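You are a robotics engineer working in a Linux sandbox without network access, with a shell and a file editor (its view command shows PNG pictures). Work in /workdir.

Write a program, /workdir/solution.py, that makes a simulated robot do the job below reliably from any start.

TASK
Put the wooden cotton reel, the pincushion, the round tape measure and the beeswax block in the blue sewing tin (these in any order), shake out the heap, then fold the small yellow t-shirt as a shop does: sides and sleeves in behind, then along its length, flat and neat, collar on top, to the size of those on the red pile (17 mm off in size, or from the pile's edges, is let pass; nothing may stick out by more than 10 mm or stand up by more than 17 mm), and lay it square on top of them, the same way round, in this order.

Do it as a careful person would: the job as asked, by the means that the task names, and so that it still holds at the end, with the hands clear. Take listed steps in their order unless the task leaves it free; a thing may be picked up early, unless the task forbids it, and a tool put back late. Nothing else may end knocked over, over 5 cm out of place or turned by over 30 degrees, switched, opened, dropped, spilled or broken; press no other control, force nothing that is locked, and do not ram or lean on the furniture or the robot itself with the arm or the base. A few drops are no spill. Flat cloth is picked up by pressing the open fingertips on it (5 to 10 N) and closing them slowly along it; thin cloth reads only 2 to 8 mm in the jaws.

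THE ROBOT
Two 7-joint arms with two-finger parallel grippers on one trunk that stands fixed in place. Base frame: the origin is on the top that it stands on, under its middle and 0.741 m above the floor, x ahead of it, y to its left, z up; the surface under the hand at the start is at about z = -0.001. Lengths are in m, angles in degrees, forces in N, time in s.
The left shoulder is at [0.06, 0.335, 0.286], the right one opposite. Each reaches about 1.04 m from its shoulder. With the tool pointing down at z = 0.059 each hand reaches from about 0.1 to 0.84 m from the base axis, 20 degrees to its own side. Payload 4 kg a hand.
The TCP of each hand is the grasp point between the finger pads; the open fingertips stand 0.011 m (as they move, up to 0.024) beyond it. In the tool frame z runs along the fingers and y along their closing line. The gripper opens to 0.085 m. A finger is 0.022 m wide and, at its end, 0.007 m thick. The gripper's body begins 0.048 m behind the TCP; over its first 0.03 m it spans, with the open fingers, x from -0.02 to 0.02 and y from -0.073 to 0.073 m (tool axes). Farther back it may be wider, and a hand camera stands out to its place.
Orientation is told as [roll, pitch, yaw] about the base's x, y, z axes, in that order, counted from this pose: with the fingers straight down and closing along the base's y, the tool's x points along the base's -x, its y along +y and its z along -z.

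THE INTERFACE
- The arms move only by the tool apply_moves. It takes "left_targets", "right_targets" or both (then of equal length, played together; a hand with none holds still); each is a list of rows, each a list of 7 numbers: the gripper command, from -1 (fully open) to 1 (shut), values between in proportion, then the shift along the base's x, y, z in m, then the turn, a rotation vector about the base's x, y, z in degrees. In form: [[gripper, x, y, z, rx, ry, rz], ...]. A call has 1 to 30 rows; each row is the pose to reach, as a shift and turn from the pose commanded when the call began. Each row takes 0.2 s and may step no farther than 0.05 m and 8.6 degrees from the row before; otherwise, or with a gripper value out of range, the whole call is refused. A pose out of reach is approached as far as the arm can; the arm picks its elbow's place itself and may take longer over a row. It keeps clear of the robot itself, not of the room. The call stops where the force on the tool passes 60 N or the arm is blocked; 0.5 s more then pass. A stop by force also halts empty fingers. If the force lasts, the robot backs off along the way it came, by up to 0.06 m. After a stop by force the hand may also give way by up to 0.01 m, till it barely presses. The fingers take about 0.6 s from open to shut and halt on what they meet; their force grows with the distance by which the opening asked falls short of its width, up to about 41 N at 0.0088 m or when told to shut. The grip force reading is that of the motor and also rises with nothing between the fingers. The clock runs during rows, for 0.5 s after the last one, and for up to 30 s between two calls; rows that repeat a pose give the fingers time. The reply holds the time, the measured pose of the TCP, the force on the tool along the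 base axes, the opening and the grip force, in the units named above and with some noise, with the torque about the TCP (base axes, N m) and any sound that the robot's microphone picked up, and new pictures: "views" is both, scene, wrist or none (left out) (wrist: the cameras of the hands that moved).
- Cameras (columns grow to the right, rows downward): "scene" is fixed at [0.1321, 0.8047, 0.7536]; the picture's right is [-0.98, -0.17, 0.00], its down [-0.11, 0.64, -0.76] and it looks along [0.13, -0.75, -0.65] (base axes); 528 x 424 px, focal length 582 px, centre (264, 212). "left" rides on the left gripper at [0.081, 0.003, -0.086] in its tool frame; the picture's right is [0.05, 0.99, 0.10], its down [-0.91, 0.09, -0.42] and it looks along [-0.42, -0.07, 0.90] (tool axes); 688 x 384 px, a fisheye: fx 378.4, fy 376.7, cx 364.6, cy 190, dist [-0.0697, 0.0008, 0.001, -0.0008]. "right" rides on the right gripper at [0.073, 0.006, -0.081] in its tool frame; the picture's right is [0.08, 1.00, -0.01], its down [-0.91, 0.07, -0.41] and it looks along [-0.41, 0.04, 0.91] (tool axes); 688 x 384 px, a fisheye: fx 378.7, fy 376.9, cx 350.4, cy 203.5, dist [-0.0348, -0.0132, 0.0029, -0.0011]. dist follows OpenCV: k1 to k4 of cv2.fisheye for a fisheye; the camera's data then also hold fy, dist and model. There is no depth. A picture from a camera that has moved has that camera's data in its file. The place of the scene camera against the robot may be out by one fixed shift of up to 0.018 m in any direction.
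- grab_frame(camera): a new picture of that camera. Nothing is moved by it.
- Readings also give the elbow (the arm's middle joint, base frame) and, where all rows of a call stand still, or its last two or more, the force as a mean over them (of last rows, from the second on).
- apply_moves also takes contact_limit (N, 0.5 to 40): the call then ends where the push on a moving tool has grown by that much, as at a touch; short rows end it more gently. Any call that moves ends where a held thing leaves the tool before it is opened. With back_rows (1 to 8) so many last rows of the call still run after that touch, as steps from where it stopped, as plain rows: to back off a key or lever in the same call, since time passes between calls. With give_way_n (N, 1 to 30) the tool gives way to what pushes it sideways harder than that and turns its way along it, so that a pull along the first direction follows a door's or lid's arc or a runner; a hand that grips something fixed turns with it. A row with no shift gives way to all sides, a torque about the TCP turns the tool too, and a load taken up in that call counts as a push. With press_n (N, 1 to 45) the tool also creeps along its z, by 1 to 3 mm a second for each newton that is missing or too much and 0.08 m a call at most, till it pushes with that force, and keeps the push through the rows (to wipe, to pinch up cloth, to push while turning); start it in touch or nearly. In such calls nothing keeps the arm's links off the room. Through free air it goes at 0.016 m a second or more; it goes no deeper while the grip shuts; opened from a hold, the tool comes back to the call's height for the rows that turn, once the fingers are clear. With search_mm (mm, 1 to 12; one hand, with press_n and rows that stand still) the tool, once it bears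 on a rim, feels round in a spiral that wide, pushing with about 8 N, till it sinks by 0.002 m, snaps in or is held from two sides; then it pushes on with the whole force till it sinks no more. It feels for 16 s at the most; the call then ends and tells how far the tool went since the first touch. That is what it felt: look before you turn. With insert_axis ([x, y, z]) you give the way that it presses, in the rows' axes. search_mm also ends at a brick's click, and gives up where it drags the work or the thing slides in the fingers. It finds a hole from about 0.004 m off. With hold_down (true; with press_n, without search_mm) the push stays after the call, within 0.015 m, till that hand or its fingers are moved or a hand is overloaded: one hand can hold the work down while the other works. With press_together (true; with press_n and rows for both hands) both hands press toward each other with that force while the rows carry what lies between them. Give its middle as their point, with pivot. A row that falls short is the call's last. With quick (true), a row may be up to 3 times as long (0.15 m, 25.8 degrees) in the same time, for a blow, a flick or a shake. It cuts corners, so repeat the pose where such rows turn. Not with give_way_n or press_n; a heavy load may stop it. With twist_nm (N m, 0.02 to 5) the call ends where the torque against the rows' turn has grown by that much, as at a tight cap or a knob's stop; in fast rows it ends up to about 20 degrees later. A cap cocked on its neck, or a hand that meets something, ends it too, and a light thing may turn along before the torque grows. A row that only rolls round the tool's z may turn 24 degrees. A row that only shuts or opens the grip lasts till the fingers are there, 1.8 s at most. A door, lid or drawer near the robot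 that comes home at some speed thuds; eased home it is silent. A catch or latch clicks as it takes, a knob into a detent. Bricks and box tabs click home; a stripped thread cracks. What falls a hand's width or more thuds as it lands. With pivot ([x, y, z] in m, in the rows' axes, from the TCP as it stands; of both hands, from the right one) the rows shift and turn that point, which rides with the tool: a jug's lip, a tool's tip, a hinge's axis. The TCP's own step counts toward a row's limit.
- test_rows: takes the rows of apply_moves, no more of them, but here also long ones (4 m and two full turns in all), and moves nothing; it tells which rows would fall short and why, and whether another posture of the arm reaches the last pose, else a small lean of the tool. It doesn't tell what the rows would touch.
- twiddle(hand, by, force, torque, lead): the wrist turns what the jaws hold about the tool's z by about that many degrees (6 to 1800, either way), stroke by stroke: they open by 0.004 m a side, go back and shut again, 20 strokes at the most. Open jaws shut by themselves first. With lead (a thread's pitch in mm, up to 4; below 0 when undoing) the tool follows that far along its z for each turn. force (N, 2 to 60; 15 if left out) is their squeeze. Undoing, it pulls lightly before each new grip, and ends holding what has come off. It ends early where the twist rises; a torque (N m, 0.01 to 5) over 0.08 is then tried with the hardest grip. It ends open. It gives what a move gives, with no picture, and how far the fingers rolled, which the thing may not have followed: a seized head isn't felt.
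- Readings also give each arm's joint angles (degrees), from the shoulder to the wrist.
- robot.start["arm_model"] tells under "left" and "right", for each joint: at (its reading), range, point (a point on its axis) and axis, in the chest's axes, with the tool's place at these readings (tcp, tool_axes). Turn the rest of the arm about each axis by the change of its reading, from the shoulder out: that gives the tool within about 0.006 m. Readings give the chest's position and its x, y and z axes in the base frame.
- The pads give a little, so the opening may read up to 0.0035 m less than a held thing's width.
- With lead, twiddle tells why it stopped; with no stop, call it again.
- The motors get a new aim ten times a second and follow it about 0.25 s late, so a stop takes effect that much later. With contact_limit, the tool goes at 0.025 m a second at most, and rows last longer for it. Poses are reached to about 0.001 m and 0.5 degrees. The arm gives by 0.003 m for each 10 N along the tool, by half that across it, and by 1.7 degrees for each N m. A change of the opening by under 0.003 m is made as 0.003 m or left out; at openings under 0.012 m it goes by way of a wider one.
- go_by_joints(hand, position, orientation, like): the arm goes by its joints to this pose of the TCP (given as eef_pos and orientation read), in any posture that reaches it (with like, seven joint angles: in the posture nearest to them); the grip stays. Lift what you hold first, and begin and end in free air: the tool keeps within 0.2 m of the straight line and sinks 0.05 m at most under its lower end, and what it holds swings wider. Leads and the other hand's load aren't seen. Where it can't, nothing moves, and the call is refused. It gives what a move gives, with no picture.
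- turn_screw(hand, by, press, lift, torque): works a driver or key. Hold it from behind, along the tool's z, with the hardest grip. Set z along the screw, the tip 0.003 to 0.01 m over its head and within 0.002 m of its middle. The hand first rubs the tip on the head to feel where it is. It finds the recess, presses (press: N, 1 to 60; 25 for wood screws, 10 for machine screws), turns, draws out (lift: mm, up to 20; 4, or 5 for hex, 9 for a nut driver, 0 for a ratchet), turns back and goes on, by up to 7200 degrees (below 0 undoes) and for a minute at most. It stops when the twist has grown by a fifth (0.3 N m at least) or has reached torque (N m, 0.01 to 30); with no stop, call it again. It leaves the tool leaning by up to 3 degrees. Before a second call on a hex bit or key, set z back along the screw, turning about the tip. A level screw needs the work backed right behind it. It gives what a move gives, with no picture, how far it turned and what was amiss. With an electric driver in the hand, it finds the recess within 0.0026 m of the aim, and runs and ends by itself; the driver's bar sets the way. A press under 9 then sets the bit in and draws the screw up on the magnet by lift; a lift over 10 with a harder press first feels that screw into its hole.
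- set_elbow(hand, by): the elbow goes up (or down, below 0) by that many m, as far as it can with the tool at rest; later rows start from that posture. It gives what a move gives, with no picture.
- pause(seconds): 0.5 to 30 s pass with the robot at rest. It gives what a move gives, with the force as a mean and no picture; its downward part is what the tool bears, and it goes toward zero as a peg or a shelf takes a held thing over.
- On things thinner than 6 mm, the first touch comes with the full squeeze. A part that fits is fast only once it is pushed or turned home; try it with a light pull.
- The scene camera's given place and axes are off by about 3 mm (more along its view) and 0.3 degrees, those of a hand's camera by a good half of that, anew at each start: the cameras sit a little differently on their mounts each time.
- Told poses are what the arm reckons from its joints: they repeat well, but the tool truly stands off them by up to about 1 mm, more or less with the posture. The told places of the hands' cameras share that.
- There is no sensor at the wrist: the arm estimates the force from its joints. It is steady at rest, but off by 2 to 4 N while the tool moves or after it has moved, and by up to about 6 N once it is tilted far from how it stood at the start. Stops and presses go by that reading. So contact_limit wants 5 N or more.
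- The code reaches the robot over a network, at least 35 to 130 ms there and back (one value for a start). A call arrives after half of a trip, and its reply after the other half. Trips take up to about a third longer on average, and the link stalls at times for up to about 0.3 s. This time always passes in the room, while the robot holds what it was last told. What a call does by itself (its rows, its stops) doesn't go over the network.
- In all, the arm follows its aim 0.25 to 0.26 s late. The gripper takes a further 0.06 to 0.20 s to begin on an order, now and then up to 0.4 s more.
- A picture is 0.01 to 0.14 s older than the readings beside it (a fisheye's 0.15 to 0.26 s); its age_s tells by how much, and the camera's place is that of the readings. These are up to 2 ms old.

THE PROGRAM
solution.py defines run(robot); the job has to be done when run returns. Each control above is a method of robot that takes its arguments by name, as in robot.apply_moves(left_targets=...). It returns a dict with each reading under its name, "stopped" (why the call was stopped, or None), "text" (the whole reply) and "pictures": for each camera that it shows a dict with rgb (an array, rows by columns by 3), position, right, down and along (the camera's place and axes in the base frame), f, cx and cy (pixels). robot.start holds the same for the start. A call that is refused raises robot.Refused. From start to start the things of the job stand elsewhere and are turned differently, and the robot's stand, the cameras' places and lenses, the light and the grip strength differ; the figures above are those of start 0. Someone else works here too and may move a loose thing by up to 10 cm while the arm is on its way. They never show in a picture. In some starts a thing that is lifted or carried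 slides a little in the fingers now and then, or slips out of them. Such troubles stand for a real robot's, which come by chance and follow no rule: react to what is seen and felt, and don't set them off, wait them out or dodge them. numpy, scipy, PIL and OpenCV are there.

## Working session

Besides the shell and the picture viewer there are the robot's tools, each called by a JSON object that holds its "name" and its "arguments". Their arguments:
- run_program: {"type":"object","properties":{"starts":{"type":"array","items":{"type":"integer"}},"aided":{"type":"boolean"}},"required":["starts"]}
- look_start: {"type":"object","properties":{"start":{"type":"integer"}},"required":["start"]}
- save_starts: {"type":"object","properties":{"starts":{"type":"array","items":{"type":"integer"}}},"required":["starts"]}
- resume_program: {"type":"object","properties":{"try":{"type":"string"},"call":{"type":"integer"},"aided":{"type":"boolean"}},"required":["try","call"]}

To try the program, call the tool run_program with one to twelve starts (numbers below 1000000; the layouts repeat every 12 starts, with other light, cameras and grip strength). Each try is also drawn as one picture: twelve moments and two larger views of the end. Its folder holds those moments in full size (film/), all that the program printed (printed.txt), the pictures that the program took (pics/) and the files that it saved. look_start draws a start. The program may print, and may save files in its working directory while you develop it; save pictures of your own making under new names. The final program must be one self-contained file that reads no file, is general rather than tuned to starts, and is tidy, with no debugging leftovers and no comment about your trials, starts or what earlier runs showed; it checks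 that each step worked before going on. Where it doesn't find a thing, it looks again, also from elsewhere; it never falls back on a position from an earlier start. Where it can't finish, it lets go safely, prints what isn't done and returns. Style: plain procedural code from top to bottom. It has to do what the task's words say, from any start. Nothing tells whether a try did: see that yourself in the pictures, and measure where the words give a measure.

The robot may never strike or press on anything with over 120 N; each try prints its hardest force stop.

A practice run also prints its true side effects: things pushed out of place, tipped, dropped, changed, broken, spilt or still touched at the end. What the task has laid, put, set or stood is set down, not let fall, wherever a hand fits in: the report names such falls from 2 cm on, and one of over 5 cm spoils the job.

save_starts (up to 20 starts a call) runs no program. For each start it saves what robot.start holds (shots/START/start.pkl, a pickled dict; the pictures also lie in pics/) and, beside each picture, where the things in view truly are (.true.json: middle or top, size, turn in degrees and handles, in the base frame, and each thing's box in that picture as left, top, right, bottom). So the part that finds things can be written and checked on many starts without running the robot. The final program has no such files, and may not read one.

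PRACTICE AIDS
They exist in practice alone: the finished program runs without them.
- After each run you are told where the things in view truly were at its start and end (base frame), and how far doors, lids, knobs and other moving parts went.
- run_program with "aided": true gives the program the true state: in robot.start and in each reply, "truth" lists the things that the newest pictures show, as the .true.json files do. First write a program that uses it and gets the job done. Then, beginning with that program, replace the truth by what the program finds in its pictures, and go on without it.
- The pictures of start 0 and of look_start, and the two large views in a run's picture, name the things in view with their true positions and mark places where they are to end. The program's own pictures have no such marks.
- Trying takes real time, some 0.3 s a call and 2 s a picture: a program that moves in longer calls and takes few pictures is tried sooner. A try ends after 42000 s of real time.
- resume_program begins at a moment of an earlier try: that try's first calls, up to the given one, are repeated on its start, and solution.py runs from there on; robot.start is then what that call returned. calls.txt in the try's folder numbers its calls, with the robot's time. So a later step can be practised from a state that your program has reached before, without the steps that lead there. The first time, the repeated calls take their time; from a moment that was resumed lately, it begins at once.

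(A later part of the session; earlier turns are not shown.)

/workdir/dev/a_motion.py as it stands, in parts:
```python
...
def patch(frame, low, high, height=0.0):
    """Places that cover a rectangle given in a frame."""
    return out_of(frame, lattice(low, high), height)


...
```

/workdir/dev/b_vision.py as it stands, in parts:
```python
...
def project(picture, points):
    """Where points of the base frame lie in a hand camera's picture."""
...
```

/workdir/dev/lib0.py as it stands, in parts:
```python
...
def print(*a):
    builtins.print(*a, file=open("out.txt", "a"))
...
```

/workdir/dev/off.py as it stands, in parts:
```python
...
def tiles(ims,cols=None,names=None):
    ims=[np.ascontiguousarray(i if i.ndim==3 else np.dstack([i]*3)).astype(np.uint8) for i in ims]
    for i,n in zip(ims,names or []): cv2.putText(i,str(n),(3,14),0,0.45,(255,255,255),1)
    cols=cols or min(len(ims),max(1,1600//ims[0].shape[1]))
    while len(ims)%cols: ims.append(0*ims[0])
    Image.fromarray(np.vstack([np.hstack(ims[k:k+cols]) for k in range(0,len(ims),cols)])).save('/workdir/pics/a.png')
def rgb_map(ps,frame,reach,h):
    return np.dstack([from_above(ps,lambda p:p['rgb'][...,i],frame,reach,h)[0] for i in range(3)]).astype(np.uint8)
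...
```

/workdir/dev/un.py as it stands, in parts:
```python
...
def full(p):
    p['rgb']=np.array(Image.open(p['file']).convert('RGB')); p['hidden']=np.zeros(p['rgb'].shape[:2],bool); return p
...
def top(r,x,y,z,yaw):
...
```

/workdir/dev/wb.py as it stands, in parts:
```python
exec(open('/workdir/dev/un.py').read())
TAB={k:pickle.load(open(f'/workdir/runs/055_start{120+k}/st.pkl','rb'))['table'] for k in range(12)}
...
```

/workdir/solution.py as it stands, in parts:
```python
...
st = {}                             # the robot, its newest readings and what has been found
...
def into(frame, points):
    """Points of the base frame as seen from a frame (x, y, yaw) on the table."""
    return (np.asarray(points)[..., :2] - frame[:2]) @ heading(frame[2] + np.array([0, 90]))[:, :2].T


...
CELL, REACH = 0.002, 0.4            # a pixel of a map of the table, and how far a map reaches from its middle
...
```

{"name": "run_program", "arguments": {"starts": [2005,2015,3000,3002,3003,3004,3005,3006,3007,3008,3009,3010]}}

```text
start 2005: the program ran to its end; ended at 953 s after 361 calls; force stops 0; side effects: none; picture: runs/067_start2005/film.png
truly, at the start (base frame, m): wooden cotton reel middle [0.469, 0.173, 0.025], turned -149.0 degrees; blue sewing tin inside top [0.49, 0.042, 0.008], turned 107.0 degrees; pincushion middle [0.472, 0.23, 0.024], turned 50.0 degrees; round tape measure middle [0.393, 0.204, 0.013], turned -54.0 degrees; beeswax block middle [0.424, 0.135, 0.014], turned 85.0 degrees; small yellow t-shirt middle [0.168, 0.163, 0.025], its own corners (two of the hem, then the upper outer ends) [[0.149, 0.084, -0.006], [0.162, 0.157, -0.006], [0.28, 0.183, -0.006], [0.078, 0.129, -0.006]], the middle of its top edge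 [0.213, 0.239, -0.001], 21% lying open; blue sewing tin middle [0.49, 0.042, 0.022], turned 107.0 degrees; mending board middle [0.469, 0.109, -0.001], turned -73.0 degrees; dark willow basket middle [0.391, -0.208, 0.031], turned 12.0 degrees
truly, at the end (base frame, m): wooden cotton reel middle [0.515, 0.081, 0.029], turned -117.0 degrees; blue sewing tin inside top [0.489, 0.036, 0.008], turned 108.0 degrees; pincushion middle [0.45, 0.065, 0.028], turned 51.0 degrees; round tape measure middle [0.473, -0.008, 0.017], turned -53.0 degrees; beeswax block middle [0.534, 0.016, 0.018], turned 108.0 degrees; small yellow t-shirt middle [0.115, 0.526, 0.045], its own corners (two of the hem, then the upper outer ends) [[0.224, 0.528, 0.051], [0.215, 0.473, 0.045], [0.151, 0.554, 0.047], [0.139, 0.524, 0.052]], the middle of its top edge [0.206, 0.523, 0.04], 27% lying open; mending board middle [0.469, 0.109, -0.001], turned -73.0 degrees; blue sewing tin middle [0.489, 0.036, 0.022], turned 108.0 degrees
The folded shirt measures 225 by 184 mm, stands up by 16 mm and lies within 8 mm of the edges of the pile.
Done.

start 2015: the program ran to its end; ended at 1308 s after 488 calls; force stops 0; side effects: none; picture: runs/067_start2015/film.png
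truly, at the start (base frame, m): wooden cotton reel middle [0.36, 0.068, 0.03], turned -79.0 degrees; blue sewing tin inside top [0.39, -0.043, 0.013], turned -46.0 degrees; pincushion middle [0.321, 0.126, 0.029], turned -8.0 degrees; round tape measure middle [0.247, 0.062, 0.018], turned 72.0 degrees; beeswax block middle [0.304, 0.023, 0.019], turned 53.0 degrees; small yellow t-shirt middle [0.094, -0.114, 0.029], its own corners (two of the hem, then the upper outer ends) [[0.133, -0.186, -0.001], [0.094, -0.123, -0.001], [0.167, -0.026, -0.001], [0.048, -0.198, -0.001]], the middle of its top edge [0.079, -0.027, 0.003], 21% lying open; blue sewing tin middle [0.39, -0.043, 0.026], turned -46.0 degrees; mending board middle [0.352, 0.013, 0.003], turned -48.0 degrees; dark willow basket middle [0.471, -0.372, 0.035], turned 4.0 degrees
truly, at the end (base frame, m): wooden cotton reel middle [0.394, 0.005, 0.034], turned -80.0 degrees; blue sewing tin inside top [0.394, -0.043, 0.013], turned -46.0 degrees; pincushion middle [0.349, -0.043, 0.033], turned -8.0 degrees; round tape measure middle [0.392, -0.085, 0.022], turned 72.0 degrees; beeswax block middle [0.438, -0.037, 0.023], turned 43.0 degrees; small yellow t-shirt middle [-0.076, 0.157, 0.05], its own corners (two of the hem, then the upper outer ends) [[0.009, 0.251, 0.056], [0.015, 0.201, 0.047], [-0.063, 0.209, 0.055], [-0.041, 0.102, 0.054]], the middle of its top edge [-0.012, 0.233, 0.055], 26% lying open; blue sewing tin middle [0.394, -0.043, 0.026], turned -46.0 degrees; mending board middle [0.351, 0.013, 0.003], turned -48.0 degrees
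The folded shirt measures 232 by 179 mm, stands up by 12 mm and lies within 13 mm of the edges of the pile.
Done.

start 3000: the program ran to its end; ended at 805 s after 301 calls; force stops 0; side effects: none; picture: runs/067_start3000/film.png
truly, at the start (base frame, m): wooden cotton reel middle [0.423, 0.25, 0.03], turned 168.0 degrees; blue sewing tin inside top [0.415, 0.13, 0.013], turned 97.0 degrees; pincushion middle [0.454, 0.296, 0.029], turned 8.0 degrees; round tape measure middle [0.363, 0.304, 0.018], turned -3.0 degrees; beeswax block middle [0.333, 0.249, 0.019], turned 60.0 degrees; small yellow t-shirt middle [0.125, 0.166, 0.029], its own corners (two of the hem, then the upper outer ends) [[0.135, 0.086, -0.001], [0.121, 0.158, -0.001], [0.223, 0.223, -0.001], [0.051, 0.104, -0.001]], the middle of its top edge [0.142, 0.253, 0.003], 21% lying open; blue sewing tin middle [0.415, 0.13, 0.026], turned 97.0 degrees; mending board middle [0.407, 0.199, 0.003], turned -83.0 degrees; dark willow basket middle [0.402, -0.233, 0.035], turned 14.0 degrees; folded red t-shirt middle [0.081, 0.527, 0.029], turned -99.0 degrees; folded red t-shirt middle [0.08, 0.523, 0.008], turned -101.0 degrees
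truly, at the end (base frame, m): wooden cotton reel middle [0.448, 0.171, 0.034], turned 168.0 degrees; blue sewing tin inside top [0.414, 0.132, 0.013], turned 97.0 degrees; pincushion middle [0.381, 0.161, 0.033], turned 8.0 degrees; round tape measure middle [0.39, 0.098, 0.022], turned -4.0 degrees; beeswax block middle [0.455, 0.105, 0.023], turned 7.0 degrees; small yellow t-shirt middle [0.064, 0.53, 0.051], its own corners (two of the hem, then the upper outer ends) [[0.168, 0.525, 0.048], [0.16, 0.496, 0.049], [0.027, 0.499, 0.05], [0.083, 0.556, 0.047]], the middle of its top edge [0.17, 0.5, 0.048], 26% lying open; mending board middle [0.407, 0.199, 0.003], turned -83.0 degrees; blue sewing tin middle [0.414, 0.132, 0.026], turned 97.0 degrees; dark willow basket middle [0.402, -0.233, 0.035], turned 14.0 degrees
The folded shirt measures 224 by 185 mm, stands up by 12 mm and lies within 10 mm of the edges of the pile.
Done.

start 3002: the program ran to its end; ended at 872 s after 343 calls; force stops 0; side effects: none; picture: runs/067_start3002/film.png
truly, at the start (base frame, m): wooden cotton reel middle [0.481, 0.24, 0.031], turned 55.0 degrees; blue sewing tin inside top [0.45, 0.138, 0.014], turned -84.0 degrees; pincushion middle [0.45, 0.32, 0.03], turned -138.0 degrees; round tape measure middle [0.371, 0.3, 0.019], turned 22.0 degrees; beeswax block middle [0.368, 0.236, 0.02], turned 25.0 degrees; small yellow t-shirt middle [0.153, 0.093, 0.03], its own corners (two of the hem, then the upper outer ends) [[0.177, 0.015, 0.0], [0.151, 0.084, 0.0], [0.242, 0.165, 0.0], [0.091, 0.02, 0.0]], the middle of its top edge [0.155, 0.182, 0.004], 21% lying open; blue sewing tin middle [0.45, 0.138, 0.027], turned -84.0 degrees; blue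 shorts middle [0.331, 0.846, 0.051], its own corners (two of the hem, then the upper outer ends) [[0.354, 0.905, 0.02], [0.256, 0.851, 0.02], [0.232, 0.868, 0.044], [0.343, 0.947, 0.023]], the middle of its top edge [0.247, 0.827, 0.064], 20% lying open; mending board middle [0.439, 0.198, 0.004], turned -78.0 degrees; wicker basket middle [0.323, 0.842, 0.036], turned 18.0 degrees; dark willow basket middle [0.403, -0.25, 0.036], turned -20.0 degrees; folded red t-shirt middle [0.129, 0.543, 0.03], turned -96.0 degrees; folded red t-shirt middle [0.129, 0.531, 0.009], turned -98.0 degrees
truly, at the end (base frame, m): wooden cotton reel middle [0.491, 0.179, 0.035], turned 56.0 degrees; blue sewing tin inside top [0.455, 0.135, 0.014], turned -83.0 degrees; pincushion middle [0.424, 0.167, 0.034], turned -136.0 degrees; round tape measure middle [0.431, 0.107, 0.023], turned 22.0 degrees; beeswax block middle [0.499, 0.113, 0.024], turned 6.0 degrees; small yellow t-shirt middle [0.127, 0.538, 0.051], its own corners (two of the hem, then the upper outer ends) [[0.23, 0.55, 0.05], [0.204, 0.501, 0.048], [0.193, 0.563, 0.05], [0.13, 0.461, 0.054]], the middle of its top edge [0.241, 0.547, 0.049], 27% lying open; mending board middle [0.439, 0.198, 0.004], turned -78.0 degrees; blue sewing tin middle [0.455, 0.135, 0.027], turned -83.0 degrees
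The folded shirt measures 229 by 187 mm, stands up by 12 mm and lies within 10 mm of the edges of the pile.
Done.

start 3003: the program ran to its end; ended at 1018 s after 401 calls; force stops 0; side effects: none; picture: runs/067_start3003/film.png
truly, at the start (base frame, m): wooden cotton reel middle [0.513, 0.202, 0.025], turned 99.0 degrees; blue sewing tin inside top [0.463, 0.102, 0.008], turned 91.0 degrees; pincushion middle [0.515, 0.264, 0.024], turned -179.0 degrees; round tape measure middle [0.406, 0.274, 0.013], turned 10.0 degrees; beeswax block middle [0.405, 0.216, 0.014], turned -171.0 degrees; small yellow t-shirt middle [0.213, 0.087, 0.024], its own corners (two of the hem, then the upper outer ends) [[0.209, 0.006, -0.006], [0.208, 0.08, -0.006], [0.321, 0.125, -0.006], [0.13, 0.04, -0.006]], the middle of its top edge [0.246, 0.17, -0.002], 21% lying open; blue shorts middle [0.353, 0.772, 0.045], its own corners (two of the hem, then the upper outer ends) [[0.408, 0.801, 0.014], [0.299, 0.825, 0.014], [0.292, 0.853, 0.038], [0.427, 0.839, 0.017]], the middle of its top edge [0.277, 0.813, 0.058], 20% lying open; blue sewing tin middle [0.463, 0.102, 0.021], turned 91.0 degrees; folded red t-shirt middle [0.205, 0.502, 0.024], turned -85.0 degrees; wicker basket middle [0.343, 0.773, 0.03], turned -23.0 degrees; folded red t-shirt middle [0.209, 0.503, 0.003], turned -86.0 degrees; mending board middle [0.451, 0.16, -0.002], turned -90.0 degrees; dark willow basket middle [0.346, -0.235, 0.03], turned 30.0 degrees
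truly, at the end (base frame, m): wooden cotton reel middle [0.5, 0.138, 0.029], turned 100.0 degrees; blue sewing tin inside top [0.464, 0.104, 0.008], turned 91.0 degrees; pincushion middle [0.434, 0.136, 0.028], turned -165.0 degrees; round tape measure middle [0.431, 0.077, 0.017], turned -20.0 degrees; beeswax block middle [0.502, 0.072, 0.018], turned -90.0 degrees; small yellow t-shirt middle [0.193, 0.512, 0.045], its own corners (two of the hem, then the upper outer ends) [[0.304, 0.536, 0.044], [0.284, 0.5, 0.043], [0.209, 0.479, 0.046], [0.197, 0.451, 0.053]], the middle of its top edge [0.294, 0.543, 0.046], 26% lying open; blue sewing tin middle [0.464, 0.104, 0.021], turned 91.0 degrees; mending board middle [0.458, 0.161, -0.002], turned -90.0 degrees
The folded shirt measures 227 by 184 mm, stands up by 14 mm and lies within 8 mm of the edges of the pile.
Done.

start 3004: the program ran to its end; ended at 946 s after 335 calls; force stops 0; side effects: none; picture: runs/067_start3004/film.png
truly, at the start (base frame, m): wooden cotton reel middle [0.48, -0.374, 0.03], turned -80.0 degrees; blue sewing tin inside top [0.448, -0.483, 0.013], turned 88.0 degrees; pincushion middle [0.503, -0.293, 0.029], turned -141.0 degrees; round tape measure middle [0.422, -0.298, 0.018], turned -178.0 degrees; beeswax block middle [0.394, -0.371, 0.019], turned -83.0 degrees; small yellow t-shirt middle [0.158, -0.46, 0.03], its own corners (two of the hem, then the upper outer ends) [[0.159, -0.541, 0.0], [0.154, -0.467, -0.001], [0.263, -0.415, -0.001], [0.078, -0.513, -0.001]], the middle of its top edge [0.184, -0.375, 0.004], 21% lying open; blue sewing tin middle [0.448, -0.483, 0.027], turned 88.0 degrees; mending board middle [0.45, -0.413, 0.004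], turned -92.0 degrees; blue shorts middle [0.388, 0.218, 0.05], its own corners (two of the hem, then the upper outer ends) [[0.399, 0.28, 0.019], [0.312, 0.209, 0.019], [0.286, 0.221, 0.044], [0.38, 0.319, 0.023]], the middle of its top edge [0.309, 0.184, 0.063], 19% lying open; wicker basket middle [0.38, 0.212, 0.036], turned 29.0 degrees; folded red t-shirt middle [0.201, -0.106, 0.029], turned -79.0 degrees
truly, at the end (base frame, m): wooden cotton reel middle [0.479, -0.448, 0.034], turned -80.0 degrees; blue sewing tin inside top [0.442, -0.482, 0.013], turned 88.0 degrees; pincushion middle [0.411, -0.446, 0.033], turned -140.0 degrees; round tape measure middle [0.409, -0.51, 0.022], turned -177.0 degrees; beeswax block middle [0.477, -0.51, 0.023], turned -92.0 degrees; small yellow t-shirt middle [0.191, -0.1, 0.051], its own corners (two of the hem, then the upper outer ends) [[0.294, -0.041, 0.051], [0.3, -0.129, 0.049], [0.178, -0.081, 0.045], [0.22, -0.141, 0.053]], the middle of its top edge [0.292, -0.091, 0.052], 27% lying open; blue sewing tin middle [0.442, -0.482, 0.027], turned 88.0 degrees; mending board middle [0.45, -0.413, 0.004], turned -92.0 degrees; folded red t-shirt middle [0.198, -0.098, 0.029], turned -81.0 degrees; folded red t-shirt middle [0.204, -0.092, 0.008], turned -81.0 degrees
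The folded shirt measures 222 by 196 mm, stands up by 13 mm and lies within 11 mm of the edges of the pile.
Done.

start 3005: the program ran to its end; ended at 743 s after 280 calls; force stops 0; side effects: none; picture: runs/067_start3005/film.png
truly, at the start (base frame, m): wooden cotton reel middle [0.493, 0.154, 0.032], turned 51.0 degrees; blue sewing tin inside top [0.452, 0.039, 0.015], turned 84.0 degrees; pincushion middle [0.533, 0.203, 0.031], turned 24.0 degrees; round tape measure middle [0.419, 0.219, 0.02], turned 4.0 degrees; beeswax block middle [0.435, 0.147, 0.021], turned -155.0 degrees; small yellow t-shirt middle [0.152, 0.1, 0.031], its own corners (two of the hem, then the upper outer ends) [[0.172, 0.021, 0.001], [0.15, 0.092, 0.001], [0.243, 0.169, 0.001], [0.087, 0.03, 0.001]], the middle of its top edge [0.158, 0.189, 0.006], 21% lying open; blue sewing tin middle [0.452, 0.039, 0.028], turned 84.0 degrees; mending board middle [0.459, 0.108, 0.005], turned -96.0 degrees; dark willow basket middle [0.339, -0.324, 0.037], turned -1.0 degrees; folded red t-shirt middle [0.179, 0.505, 0.031], turned -104.0 degrees; blue shorts middle [0.355, 0.761, 0.052], its own corners (two of the hem, then the upper outer ends) [[0.418, 0.761, 0.021], [0.332, 0.833, 0.021], [0.339, 0.861, 0.045], [0.453, 0.787, 0.024]], the middle of its top edge [0.307, 0.832, 0.065], 20% lying open; folded red t-shirt middle [0.179, 0.497, 0.01], turned -105.0 degrees
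truly, at the end (base frame, m): wooden cotton reel middle [0.409, 0.02, 0.036], turned 98.0 degrees; blue sewing tin inside top [0.451, 0.042, 0.015], turned 83.0 degrees; pincushion middle [0.479, 0.01, 0.035], turned 23.0 degrees; round tape measure middle [0.485, 0.072, 0.024], turned 4.0 degrees; beeswax block middle [0.418, 0.075, 0.025], turned 173.0 degrees; small yellow t-shirt middle [0.175, 0.505, 0.053], its own corners (two of the hem, then the upper outer ends) [[0.273, 0.503, 0.05], [0.28, 0.443, 0.054], [0.135, 0.494, 0.049], [0.207, 0.457, 0.059]], the middle of its top edge [0.264, 0.457, 0.05], 26% lying open; blue sewing tin middle [0.451, 0.042, 0.028], turned 83.0 degrees; mending board middle [0.459, 0.108, 0.005], turned -96.0 degrees
The folded shirt measures 227 by 187 mm, stands up by 12 mm and lies within 6 mm of the edges of the pile.
Done.

start 3006: the program ran to its end; ended at 1078 s after 408 calls; force stops 0; side effects: none; picture: runs/067_start3006/film.png
truly, at the start (base frame, m): wooden cotton reel middle [0.471, 0.147, 0.026], turned 156.0 degrees; blue sewing tin inside top [0.478, 0.024, 0.009], turned 124.0 degrees; pincushion middle [0.439, 0.198, 0.025], turned 138.0 degrees; round tape measure middle [0.38, 0.166, 0.014], turned 160.0 degrees; beeswax block middle [0.386, 0.081, 0.015], turned -141.0 degrees; small yellow t-shirt middle [0.184, 0.113, 0.026], its own corners (two of the hem, then the upper outer ends) [[0.181, 0.032, -0.004], [0.18, 0.105, -0.004], [0.292, 0.151, -0.005], [0.102, 0.064, -0.005]], the middle of its top edge [0.217, 0.196, -0.001], 21% lying open; blue sewing tin middle [0.478, 0.024, 0.023], turned 124.0 degrees; blue shorts middle [0.444, 0.724, 0.046], its own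 corners (two of the hem, then the upper outer ends) [[0.507, 0.717, 0.015], [0.43, 0.798, 0.015], [0.44, 0.825, 0.04], [0.544, 0.738, 0.019]], the middle of its top edge [0.405, 0.8, 0.059], 20% lying open; mending board middle [0.452, 0.078, 0.0], turned -67.0 degrees; folded red t-shirt middle [0.171, 0.513, 0.025], turned -82.0 degrees; folded red t-shirt middle [0.176, 0.515, 0.004], turned -84.0 degrees; wicker basket middle [0.437, 0.73, 0.032], turned -57.0 degrees
truly, at the end (base frame, m): wooden cotton reel middle [0.494, 0.083, 0.03], turned 156.0 degrees; blue sewing tin inside top [0.483, 0.028, 0.009], turned 124.0 degrees; pincushion middle [0.439, 0.038, 0.029], turned 93.0 degrees; round tape measure middle [0.474, -0.012, 0.018], turned 175.0 degrees; beeswax block middle [0.531, 0.026, 0.019], turned -147.0 degrees; small yellow t-shirt middle [0.172, 0.522, 0.047], its own corners (two of the hem, then the upper outer ends) [[0.26, 0.542, 0.045], [0.273, 0.494, 0.047], [0.182, 0.515, 0.044], [0.215, 0.478, 0.05]], the middle of its top edge [0.28, 0.519, 0.039], 27% lying open; blue sewing tin middle [0.483, 0.028, 0.023], turned 124.0 degrees; mending board middle [0.45, 0.076, 0.0], turned -67.0 degrees; dark willow basket middle [0.297, -0.299, 0.032], turned -14.0 degrees
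The folded shirt measures 229 by 191 mm, stands up by 13 mm and lies within 12 mm of the edges of the pile.
Done.

start 3007: the program ran to its end; ended at 3047 s after 980 calls; force stops 0; side effects: none; picture: runs/067_start3007/film.png
truly, at the start (base frame, m): wooden cotton reel middle [0.332, 0.143, 0.023], turned 35.0 degrees; blue sewing tin inside top [0.395, 0.043, 0.006], turned 142.0 degrees; pincushion middle [0.247, 0.173, 0.022], turned 81.0 degrees; round tape measure middle [0.21, 0.102, 0.011], turned 67.0 degrees; beeswax block middle [0.285, 0.079, 0.012], turned -70.0 degrees; small yellow t-shirt middle [0.171, -0.161, 0.023], its own corners (two of the hem, then the upper outer ends) [[0.237, -0.208, -0.007], [0.174, -0.169, -0.007], [0.196, -0.05, -0.008], [0.167, -0.257, -0.008]], the middle of its top edge [0.117, -0.091, -0.003], 21% lying open; blue sewing tin middle [0.395, 0.043, 0.02], turned 142.0 degrees; mending board middle [0.33, 0.077, -0.003], turned -33.0 degrees; dark willow basket middle [0.517, -0.305, 0.029], turned 36.0 degrees
truly, at the end (base frame, m): wooden cotton reel middle [0.39, 0.086, 0.027], turned 37.0 degrees; blue sewing tin inside top [0.395, 0.039, 0.006], turned 142.0 degrees; pincushion middle [0.351, 0.031, 0.026], turned 80.0 degrees; round tape measure middle [0.401, -0.007, 0.015], turned 66.0 degrees; beeswax block middle [0.443, 0.044, 0.016], turned -39.0 degrees; small yellow t-shirt middle [-0.122, 0.139, 0.043], its own corners (two of the hem, then the upper outer ends) [[-0.057, 0.239, 0.045], [-0.044, 0.198, 0.045], [-0.13, 0.203, 0.042], [-0.12, 0.108, 0.046]], the middle of its top edge [-0.048, 0.206, 0.039], 25% lying open; blue sewing tin middle [0.395,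 0.039, 0.02], turned 142.0 degrees; dark willow basket middle [0.517, -0.305, 0.029], turned 36.0 degrees; mending board middle [0.33, 0.077, -0.003], turned -33.0 degrees
Trouble with folding the shirt onto the pile: the shirt does not lie open
Trouble with folding the shirt onto the pile: the shirt is still tangled
Trouble with folding the shirt onto the pile: the shirt lies face up
Trouble with folding the shirt onto the pile: the shirt is still tangled
Trouble with folding the shirt onto the pile: the cloth left a hand
Trouble with folding the shirt onto the pile: the cloth left a hand
Trouble with folding the shirt onto the pile: the shirt hangs in a bundle
Trouble with folding the shirt onto the pile: the shirt is still tangled
Trouble with folding the shirt onto the pile: an arm has no room for its move
Trouble with folding the shirt onto the pile: the arms find no way
The folded shirt measures 224 by 191 mm, stands up by 12 mm and lies within 7 mm of the edges of the pile.
Done.

start 3008: the program ran to its end; ended at 870 s after 340 calls; force stops 0; side effects: none; picture: runs/067_start3008/film.png
truly, at the start (base frame, m): wooden cotton reel middle [0.518, -0.006, 0.024], turned -38.0 degrees; blue sewing tin inside top [0.421, -0.092, 0.007], turned 76.0 degrees; pincushion middle [0.519, 0.073, 0.023], turned 48.0 degrees; round tape measure middle [0.454, 0.085, 0.012], turned 134.0 degrees; beeswax block middle [0.406, 0.021, 0.013], turned -32.0 degrees; small yellow t-shirt middle [0.178, -0.023, 0.024], its own corners (two of the hem, then the upper outer ends) [[0.179, -0.104, -0.006], [0.174, -0.031, -0.007], [0.283, 0.022, -0.007], [0.098, -0.076, -0.007]], the middle of its top edge [0.205, 0.061, -0.002], 21% lying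 open; blue sewing tin middle [0.421, -0.092, 0.021], turned 76.0 degrees; mending board middle [0.451, -0.027, -0.002], turned -110.0 degrees; folded red t-shirt middle [0.273, 0.348, 0.023], turned -115.0 degrees; folded red t-shirt middle [0.271, 0.339, 0.002], turned -117.0 degrees
truly, at the end (base frame, m): wooden cotton reel middle [0.38, -0.114, 0.028], turned -37.0 degrees; blue sewing tin inside top [0.424, -0.092, 0.007], turned 75.0 degrees; pincushion middle [0.445, -0.132, 0.027], turned 62.0 degrees; round tape measure middle [0.46, -0.069, 0.016], turned 119.0 degrees; beeswax block middle [0.398, -0.051, 0.017], turned -16.0 degrees; small yellow t-shirt middle [0.26, 0.35, 0.044], its own corners (two of the hem, then the upper outer ends) [[0.371, 0.315, 0.045], [0.333, 0.284, 0.042], [0.31, 0.372, 0.042], [0.233, 0.296, 0.047]], the middle of its top edge [0.353, 0.304, 0.041], 26% lying open; mending board middle [0.451, -0.027, -0.002], turned -110.0 degrees; blue sewing tin middle [0.424, -0.092, 0.021], turned 75.0 degrees; folded red t-shirt middle [0.273, 0.348, 0.023], turned -115.0 degrees; folded red t-shirt middle [0.271, 0.339, 0.002], turned -117.0 degrees
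The folded shirt measures 225 by 186 mm, stands up by 12 mm and lies within 9 mm of the edges of the pile.
Done.

start 3009: the program ran to its end; ended at 830 s after 310 calls; force stops 0; side effects: none; picture: runs/067_start3009/film.png
truly, at the start (base frame, m): wooden cotton reel middle [0.418, 0.3, 0.026], turned 77.0 degrees; blue sewing tin inside top [0.415, 0.177, 0.009], turned 111.0 degrees; pincushion middle [0.396, 0.352, 0.025], turned 87.0 degrees; round tape measure middle [0.289, 0.313, 0.014], turned -104.0 degrees; beeswax block middle [0.313, 0.256, 0.015], turned -174.0 degrees; small yellow t-shirt middle [0.102, 0.154, 0.025], its own corners (two of the hem, then the upper outer ends) [[0.108, 0.073, -0.005], [0.098, 0.146, -0.005], [0.204, 0.205, -0.005], [0.026, 0.096, -0.005]], the middle of its top edge [0.124, 0.24, -0.001], 21% lying open; blue sewing tin middle [0.415, 0.177, 0.022], turned 111.0 degrees; mending board middle [0.386, 0.233, -0.001], turned -65.0 degrees; dark willow basket middle [0.348, -0.216, 0.031], turned -11.0 degrees
truly, at the end (base frame, m): wooden cotton reel middle [0.442, 0.222, 0.03], turned 77.0 degrees; blue sewing tin inside top [0.419, 0.178, 0.009], turned 112.0 degrees; pincushion middle [0.379, 0.2, 0.029], turned 88.0 degrees; round tape measure middle [0.401, 0.137, 0.018], turned -104.0 degrees; beeswax block middle [0.463, 0.163, 0.019], turned -157.0 degrees; small yellow t-shirt middle [-0.011, 0.504, 0.047], its own corners (two of the hem, then the upper outer ends) [[0.092, 0.552, 0.047], [0.079, 0.512, 0.043], [0.028, 0.51, 0.04], [0.019, 0.442, 0.051]], the middle of its top edge [0.086, 0.543, 0.046], 25% lying open; blue sewing tin middle [0.419, 0.178, 0.022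], turned 112.0 degrees; mending board middle [0.386, 0.233, -0.001], turned -65.0 degrees; dark willow basket middle [0.348, -0.216, 0.031], turned -11.0 degrees
The folded shirt measures 223 by 174 mm, stands up by 11 mm and lies within 13 mm of the edges of the pile.
Done.

start 3010: the program ran to its end; ended at 864 s after 334 calls; force stops 0; side effects: none; picture: runs/067_start3010/film.png
truly, at the start (base frame, m): wooden cotton reel middle [0.477, 0.137, 0.025], turned 13.0 degrees; blue sewing tin inside top [0.41, 0.017, 0.008], turned 88.0 degrees; pincushion middle [0.461, 0.19, 0.024], turned -15.0 degrees; round tape measure middle [0.365, 0.191, 0.013], turned -57.0 degrees; beeswax block middle [0.37, 0.135, 0.014], turned -159.0 degrees; small yellow t-shirt middle [0.171, 0.076, 0.025], its own corners (two of the hem, then the upper outer ends) [[0.16, -0.005, -0.005], [0.165, 0.069, -0.005], [0.281, 0.105, -0.006], [0.084, 0.035, -0.006]], the middle of its top edge [0.21, 0.155, -0.001], 21% lying open; blue sewing tin middle [0.41, 0.017, 0.022], turned 88.0 degrees; mending board middle [0.413, 0.087, -0.001], turned -92.0 degrees; dark willow basket middle [0.314, -0.279, 0.031], turned -8.0 degrees; folded red t-shirt middle [0.191, 0.504, 0.024], turned -100.0 degrees; folded red t-shirt middle [0.192, 0.496, 0.003], turned -101.0 degrees
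truly, at the end (base frame, m): wooden cotton reel middle [0.37, -0.009, 0.029], turned 12.0 degrees; blue sewing tin inside top [0.41, 0.019, 0.008], turned 88.0 degrees; pincushion middle [0.438, -0.009, 0.028], turned -16.0 degrees; round tape measure middle [0.446, 0.049, 0.017], turned -57.0 degrees; beeswax block middle [0.379, 0.05, 0.018], turned -93.0 degrees; small yellow t-shirt middle [0.189, 0.504, 0.046], its own corners (two of the hem, then the upper outer ends) [[0.292, 0.513, 0.046], [0.275, 0.465, 0.045], [0.184, 0.438, 0.044], [0.192, 0.441, 0.055]], the middle of its top edge [0.298, 0.499, 0.044], 26% lying open; blue sewing tin middle [0.41, 0.019, 0.022], turned 88.0 degrees; mending board middle [0.412, 0.087, -0.001], turned -92.0 degrees; dark willow basket middle [0.314, -0.279, 0.031], turned -8.0 degrees
The folded shirt measures 225 by 183 mm, stands up by 14 mm and lies within 10 mm of the edges of the pile.
Done.
```

```bash
cd /workdir; cat > /tmp/u67.py <<'E'
exec(open('/workdir/dev/un.py').read())
_lv=last_views
def last_views(r,mid):
    ps=_lv(r,mid); last=ps[-1]['n']; c=patch(mid,(-0.13,-0.115),(0.13,0.115),0.05)
    def inside(p): px=project(p,c); return ((px>0)&(px<[688,384])).all(1).mean()
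    return [max([p for p in ps if p['n']>=last-10][::-1],key=inside)]
D={2005:(0.115,0.526,-0.001,-8),2015:(-0.076,0.157,0.003,43),3000:(0.07,0.53,0.003,-9),3002:(0.127,0.538,0.004,-6),3003:(0.2,0.512,-0.002,5),3004:(0.198,-0.098,0.004,9),3005:(0.175,0.505,0.005,-14),3006:(0.172,0.522,0.0,8),3007:(-0.12,0.142,-0.003,48),3008:(0.27,0.35,-0.002,-25),3009:(-0.011,0.504,-0.001,17),3010:(0.189,0.504,-0.001,-10)}
tiles([top('067.%d'%k,*v) for k,v in D.items()],4,list(D))
E
python3 /tmp/u67.py
```

```text
067.2005 395 [ 0.12   0.531 -8.496] [0.226 0.182]
067.2015 522 [-0.068  0.168 37.081] [0.231 0.181]
067.3000 333 [ 0.073  0.527 -7.954] [0.223 0.179]
067.3002 372 [ 0.135  0.544 -7.629] [0.229 0.187]
067.3003 435 [0.2   0.516 3.782] [0.227 0.184]
067.3004 368 [ 0.202 -0.098  8.367] [0.218 0.194]
067.3005 312 [  0.179   0.504 -12.427] [0.225 0.184]
067.3006 441 [0.173 0.524 5.741] [0.23  0.188]
067.3007 1034 [-0.118  0.144 43.054] [0.222 0.19 ]
067.3008 367 [  0.266   0.346 -28.341] [0.221 0.183]
067.3009 337 [-0.008  0.51  16.581] [0.222 0.172]
067.3010 367 [ 0.197  0.508 -7.291] [0.227 0.185]
```

View /workdir/pics/a.png

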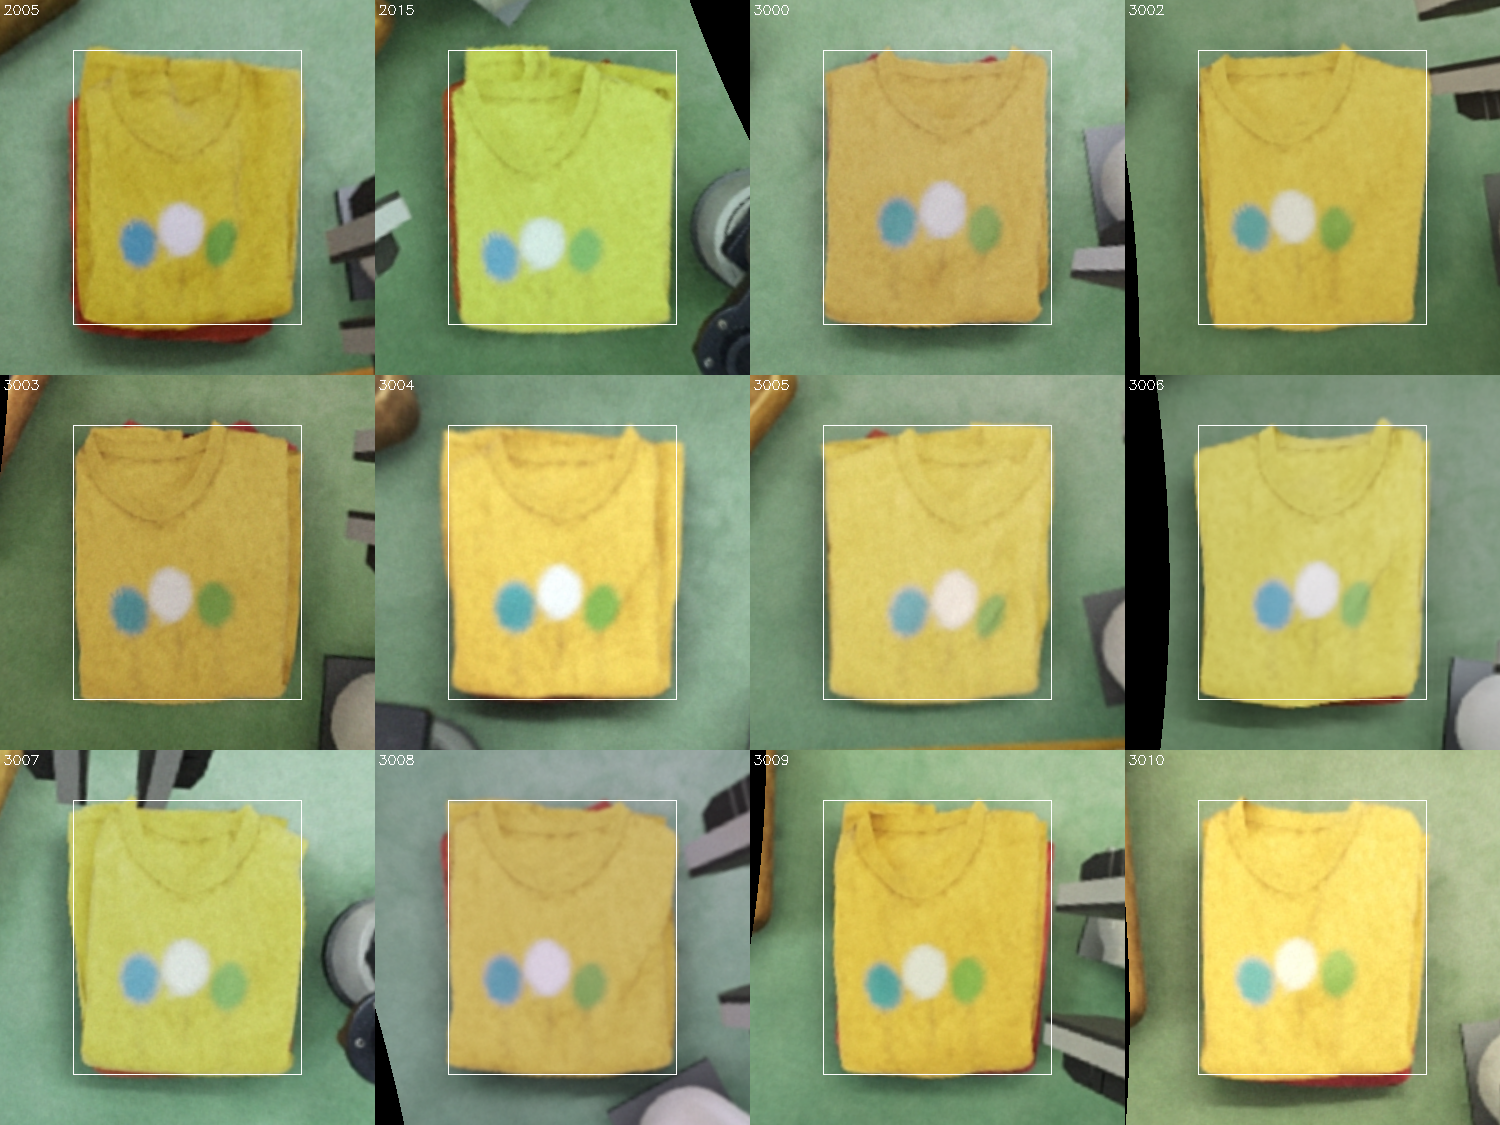

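```bash
cd /workdir; cmp solution.py keep/final_v3.py && cmp solution.py runs/067_start3010/solution.py && echo same; grep -nE "open\(|pickle|truth|imwrite|\.save\(|import " solution.py; cat > /tmp/e67.py <<'E'
exec(open('/workdir/dev/un.py').read())
ims=[];names=[]
for d in sorted(glob.glob('/workdir/runs/067_*')):
    ims.append(np.array(Image.open(sorted(glob.glob(d+'/film/*.png'))[-1]).convert('RGB').resize((396,318)))); names.append(d[-4:])
st['table_z']=-0.0065; fr=np.array([0.12,0.531,-8.5]); CELL=0.001
for p in last_views('067.2005',fr)[-5:-1]:
    im=rgb_map([full(p)],fr,0.2,0.048)[::-1,::-1]; ims.append(im[41:359,2:398]); names.append('2005:%d'%p['n']); print(p['n'],into(fr,p['position']),p['position'][2])
tiles(ims,4,names)
E
python3 /tmp/e67.py
```

```text
same
1:import contextlib
2:import itertools
4:import cv2
5:import numpy as np
6:from scipy import ndimage
7:from scipy.sparse import csgraph
8:from scipy.spatial.transform import Rotation
388 [-0.148  0.009] 0.4949
392 [-0.087  0.058] 0.4929
393 [-0.086  0.058] 0.4927
395 [-0.161  0.087] 0.4939
```

View /workdir/pics/a.png

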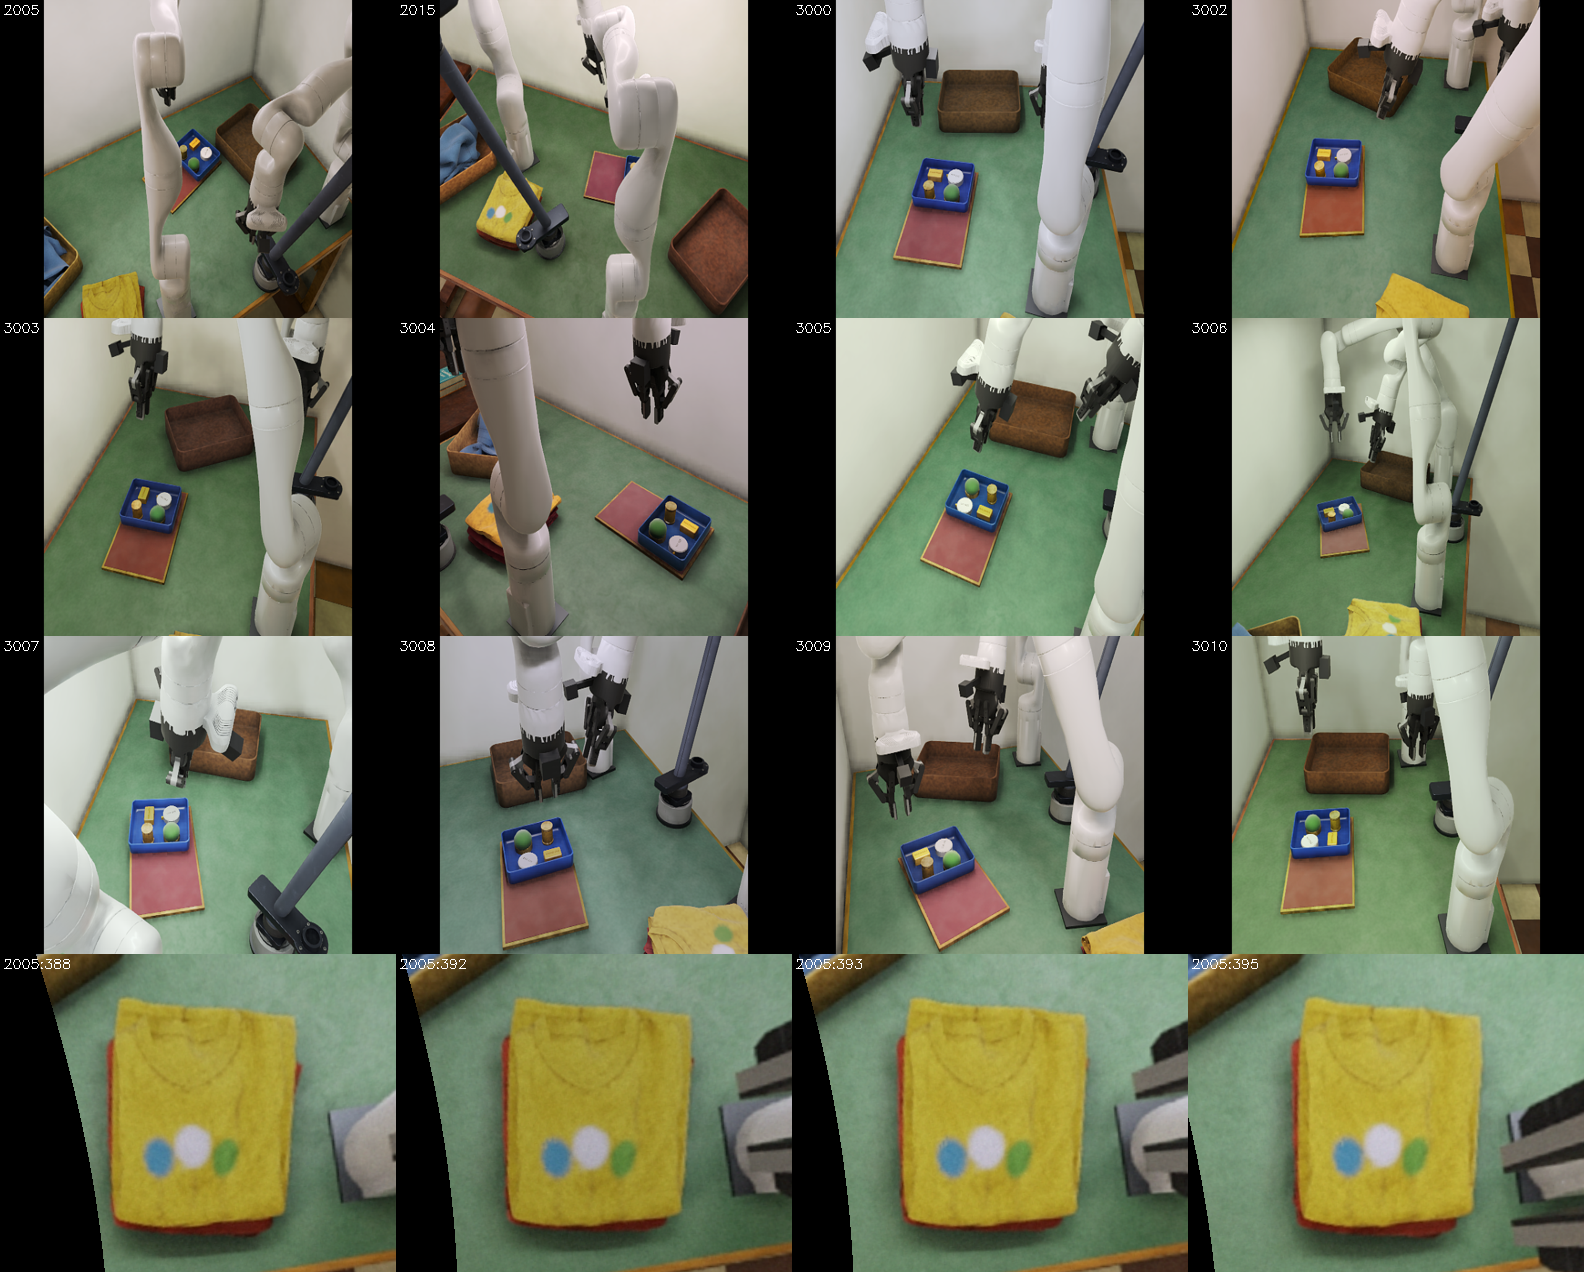

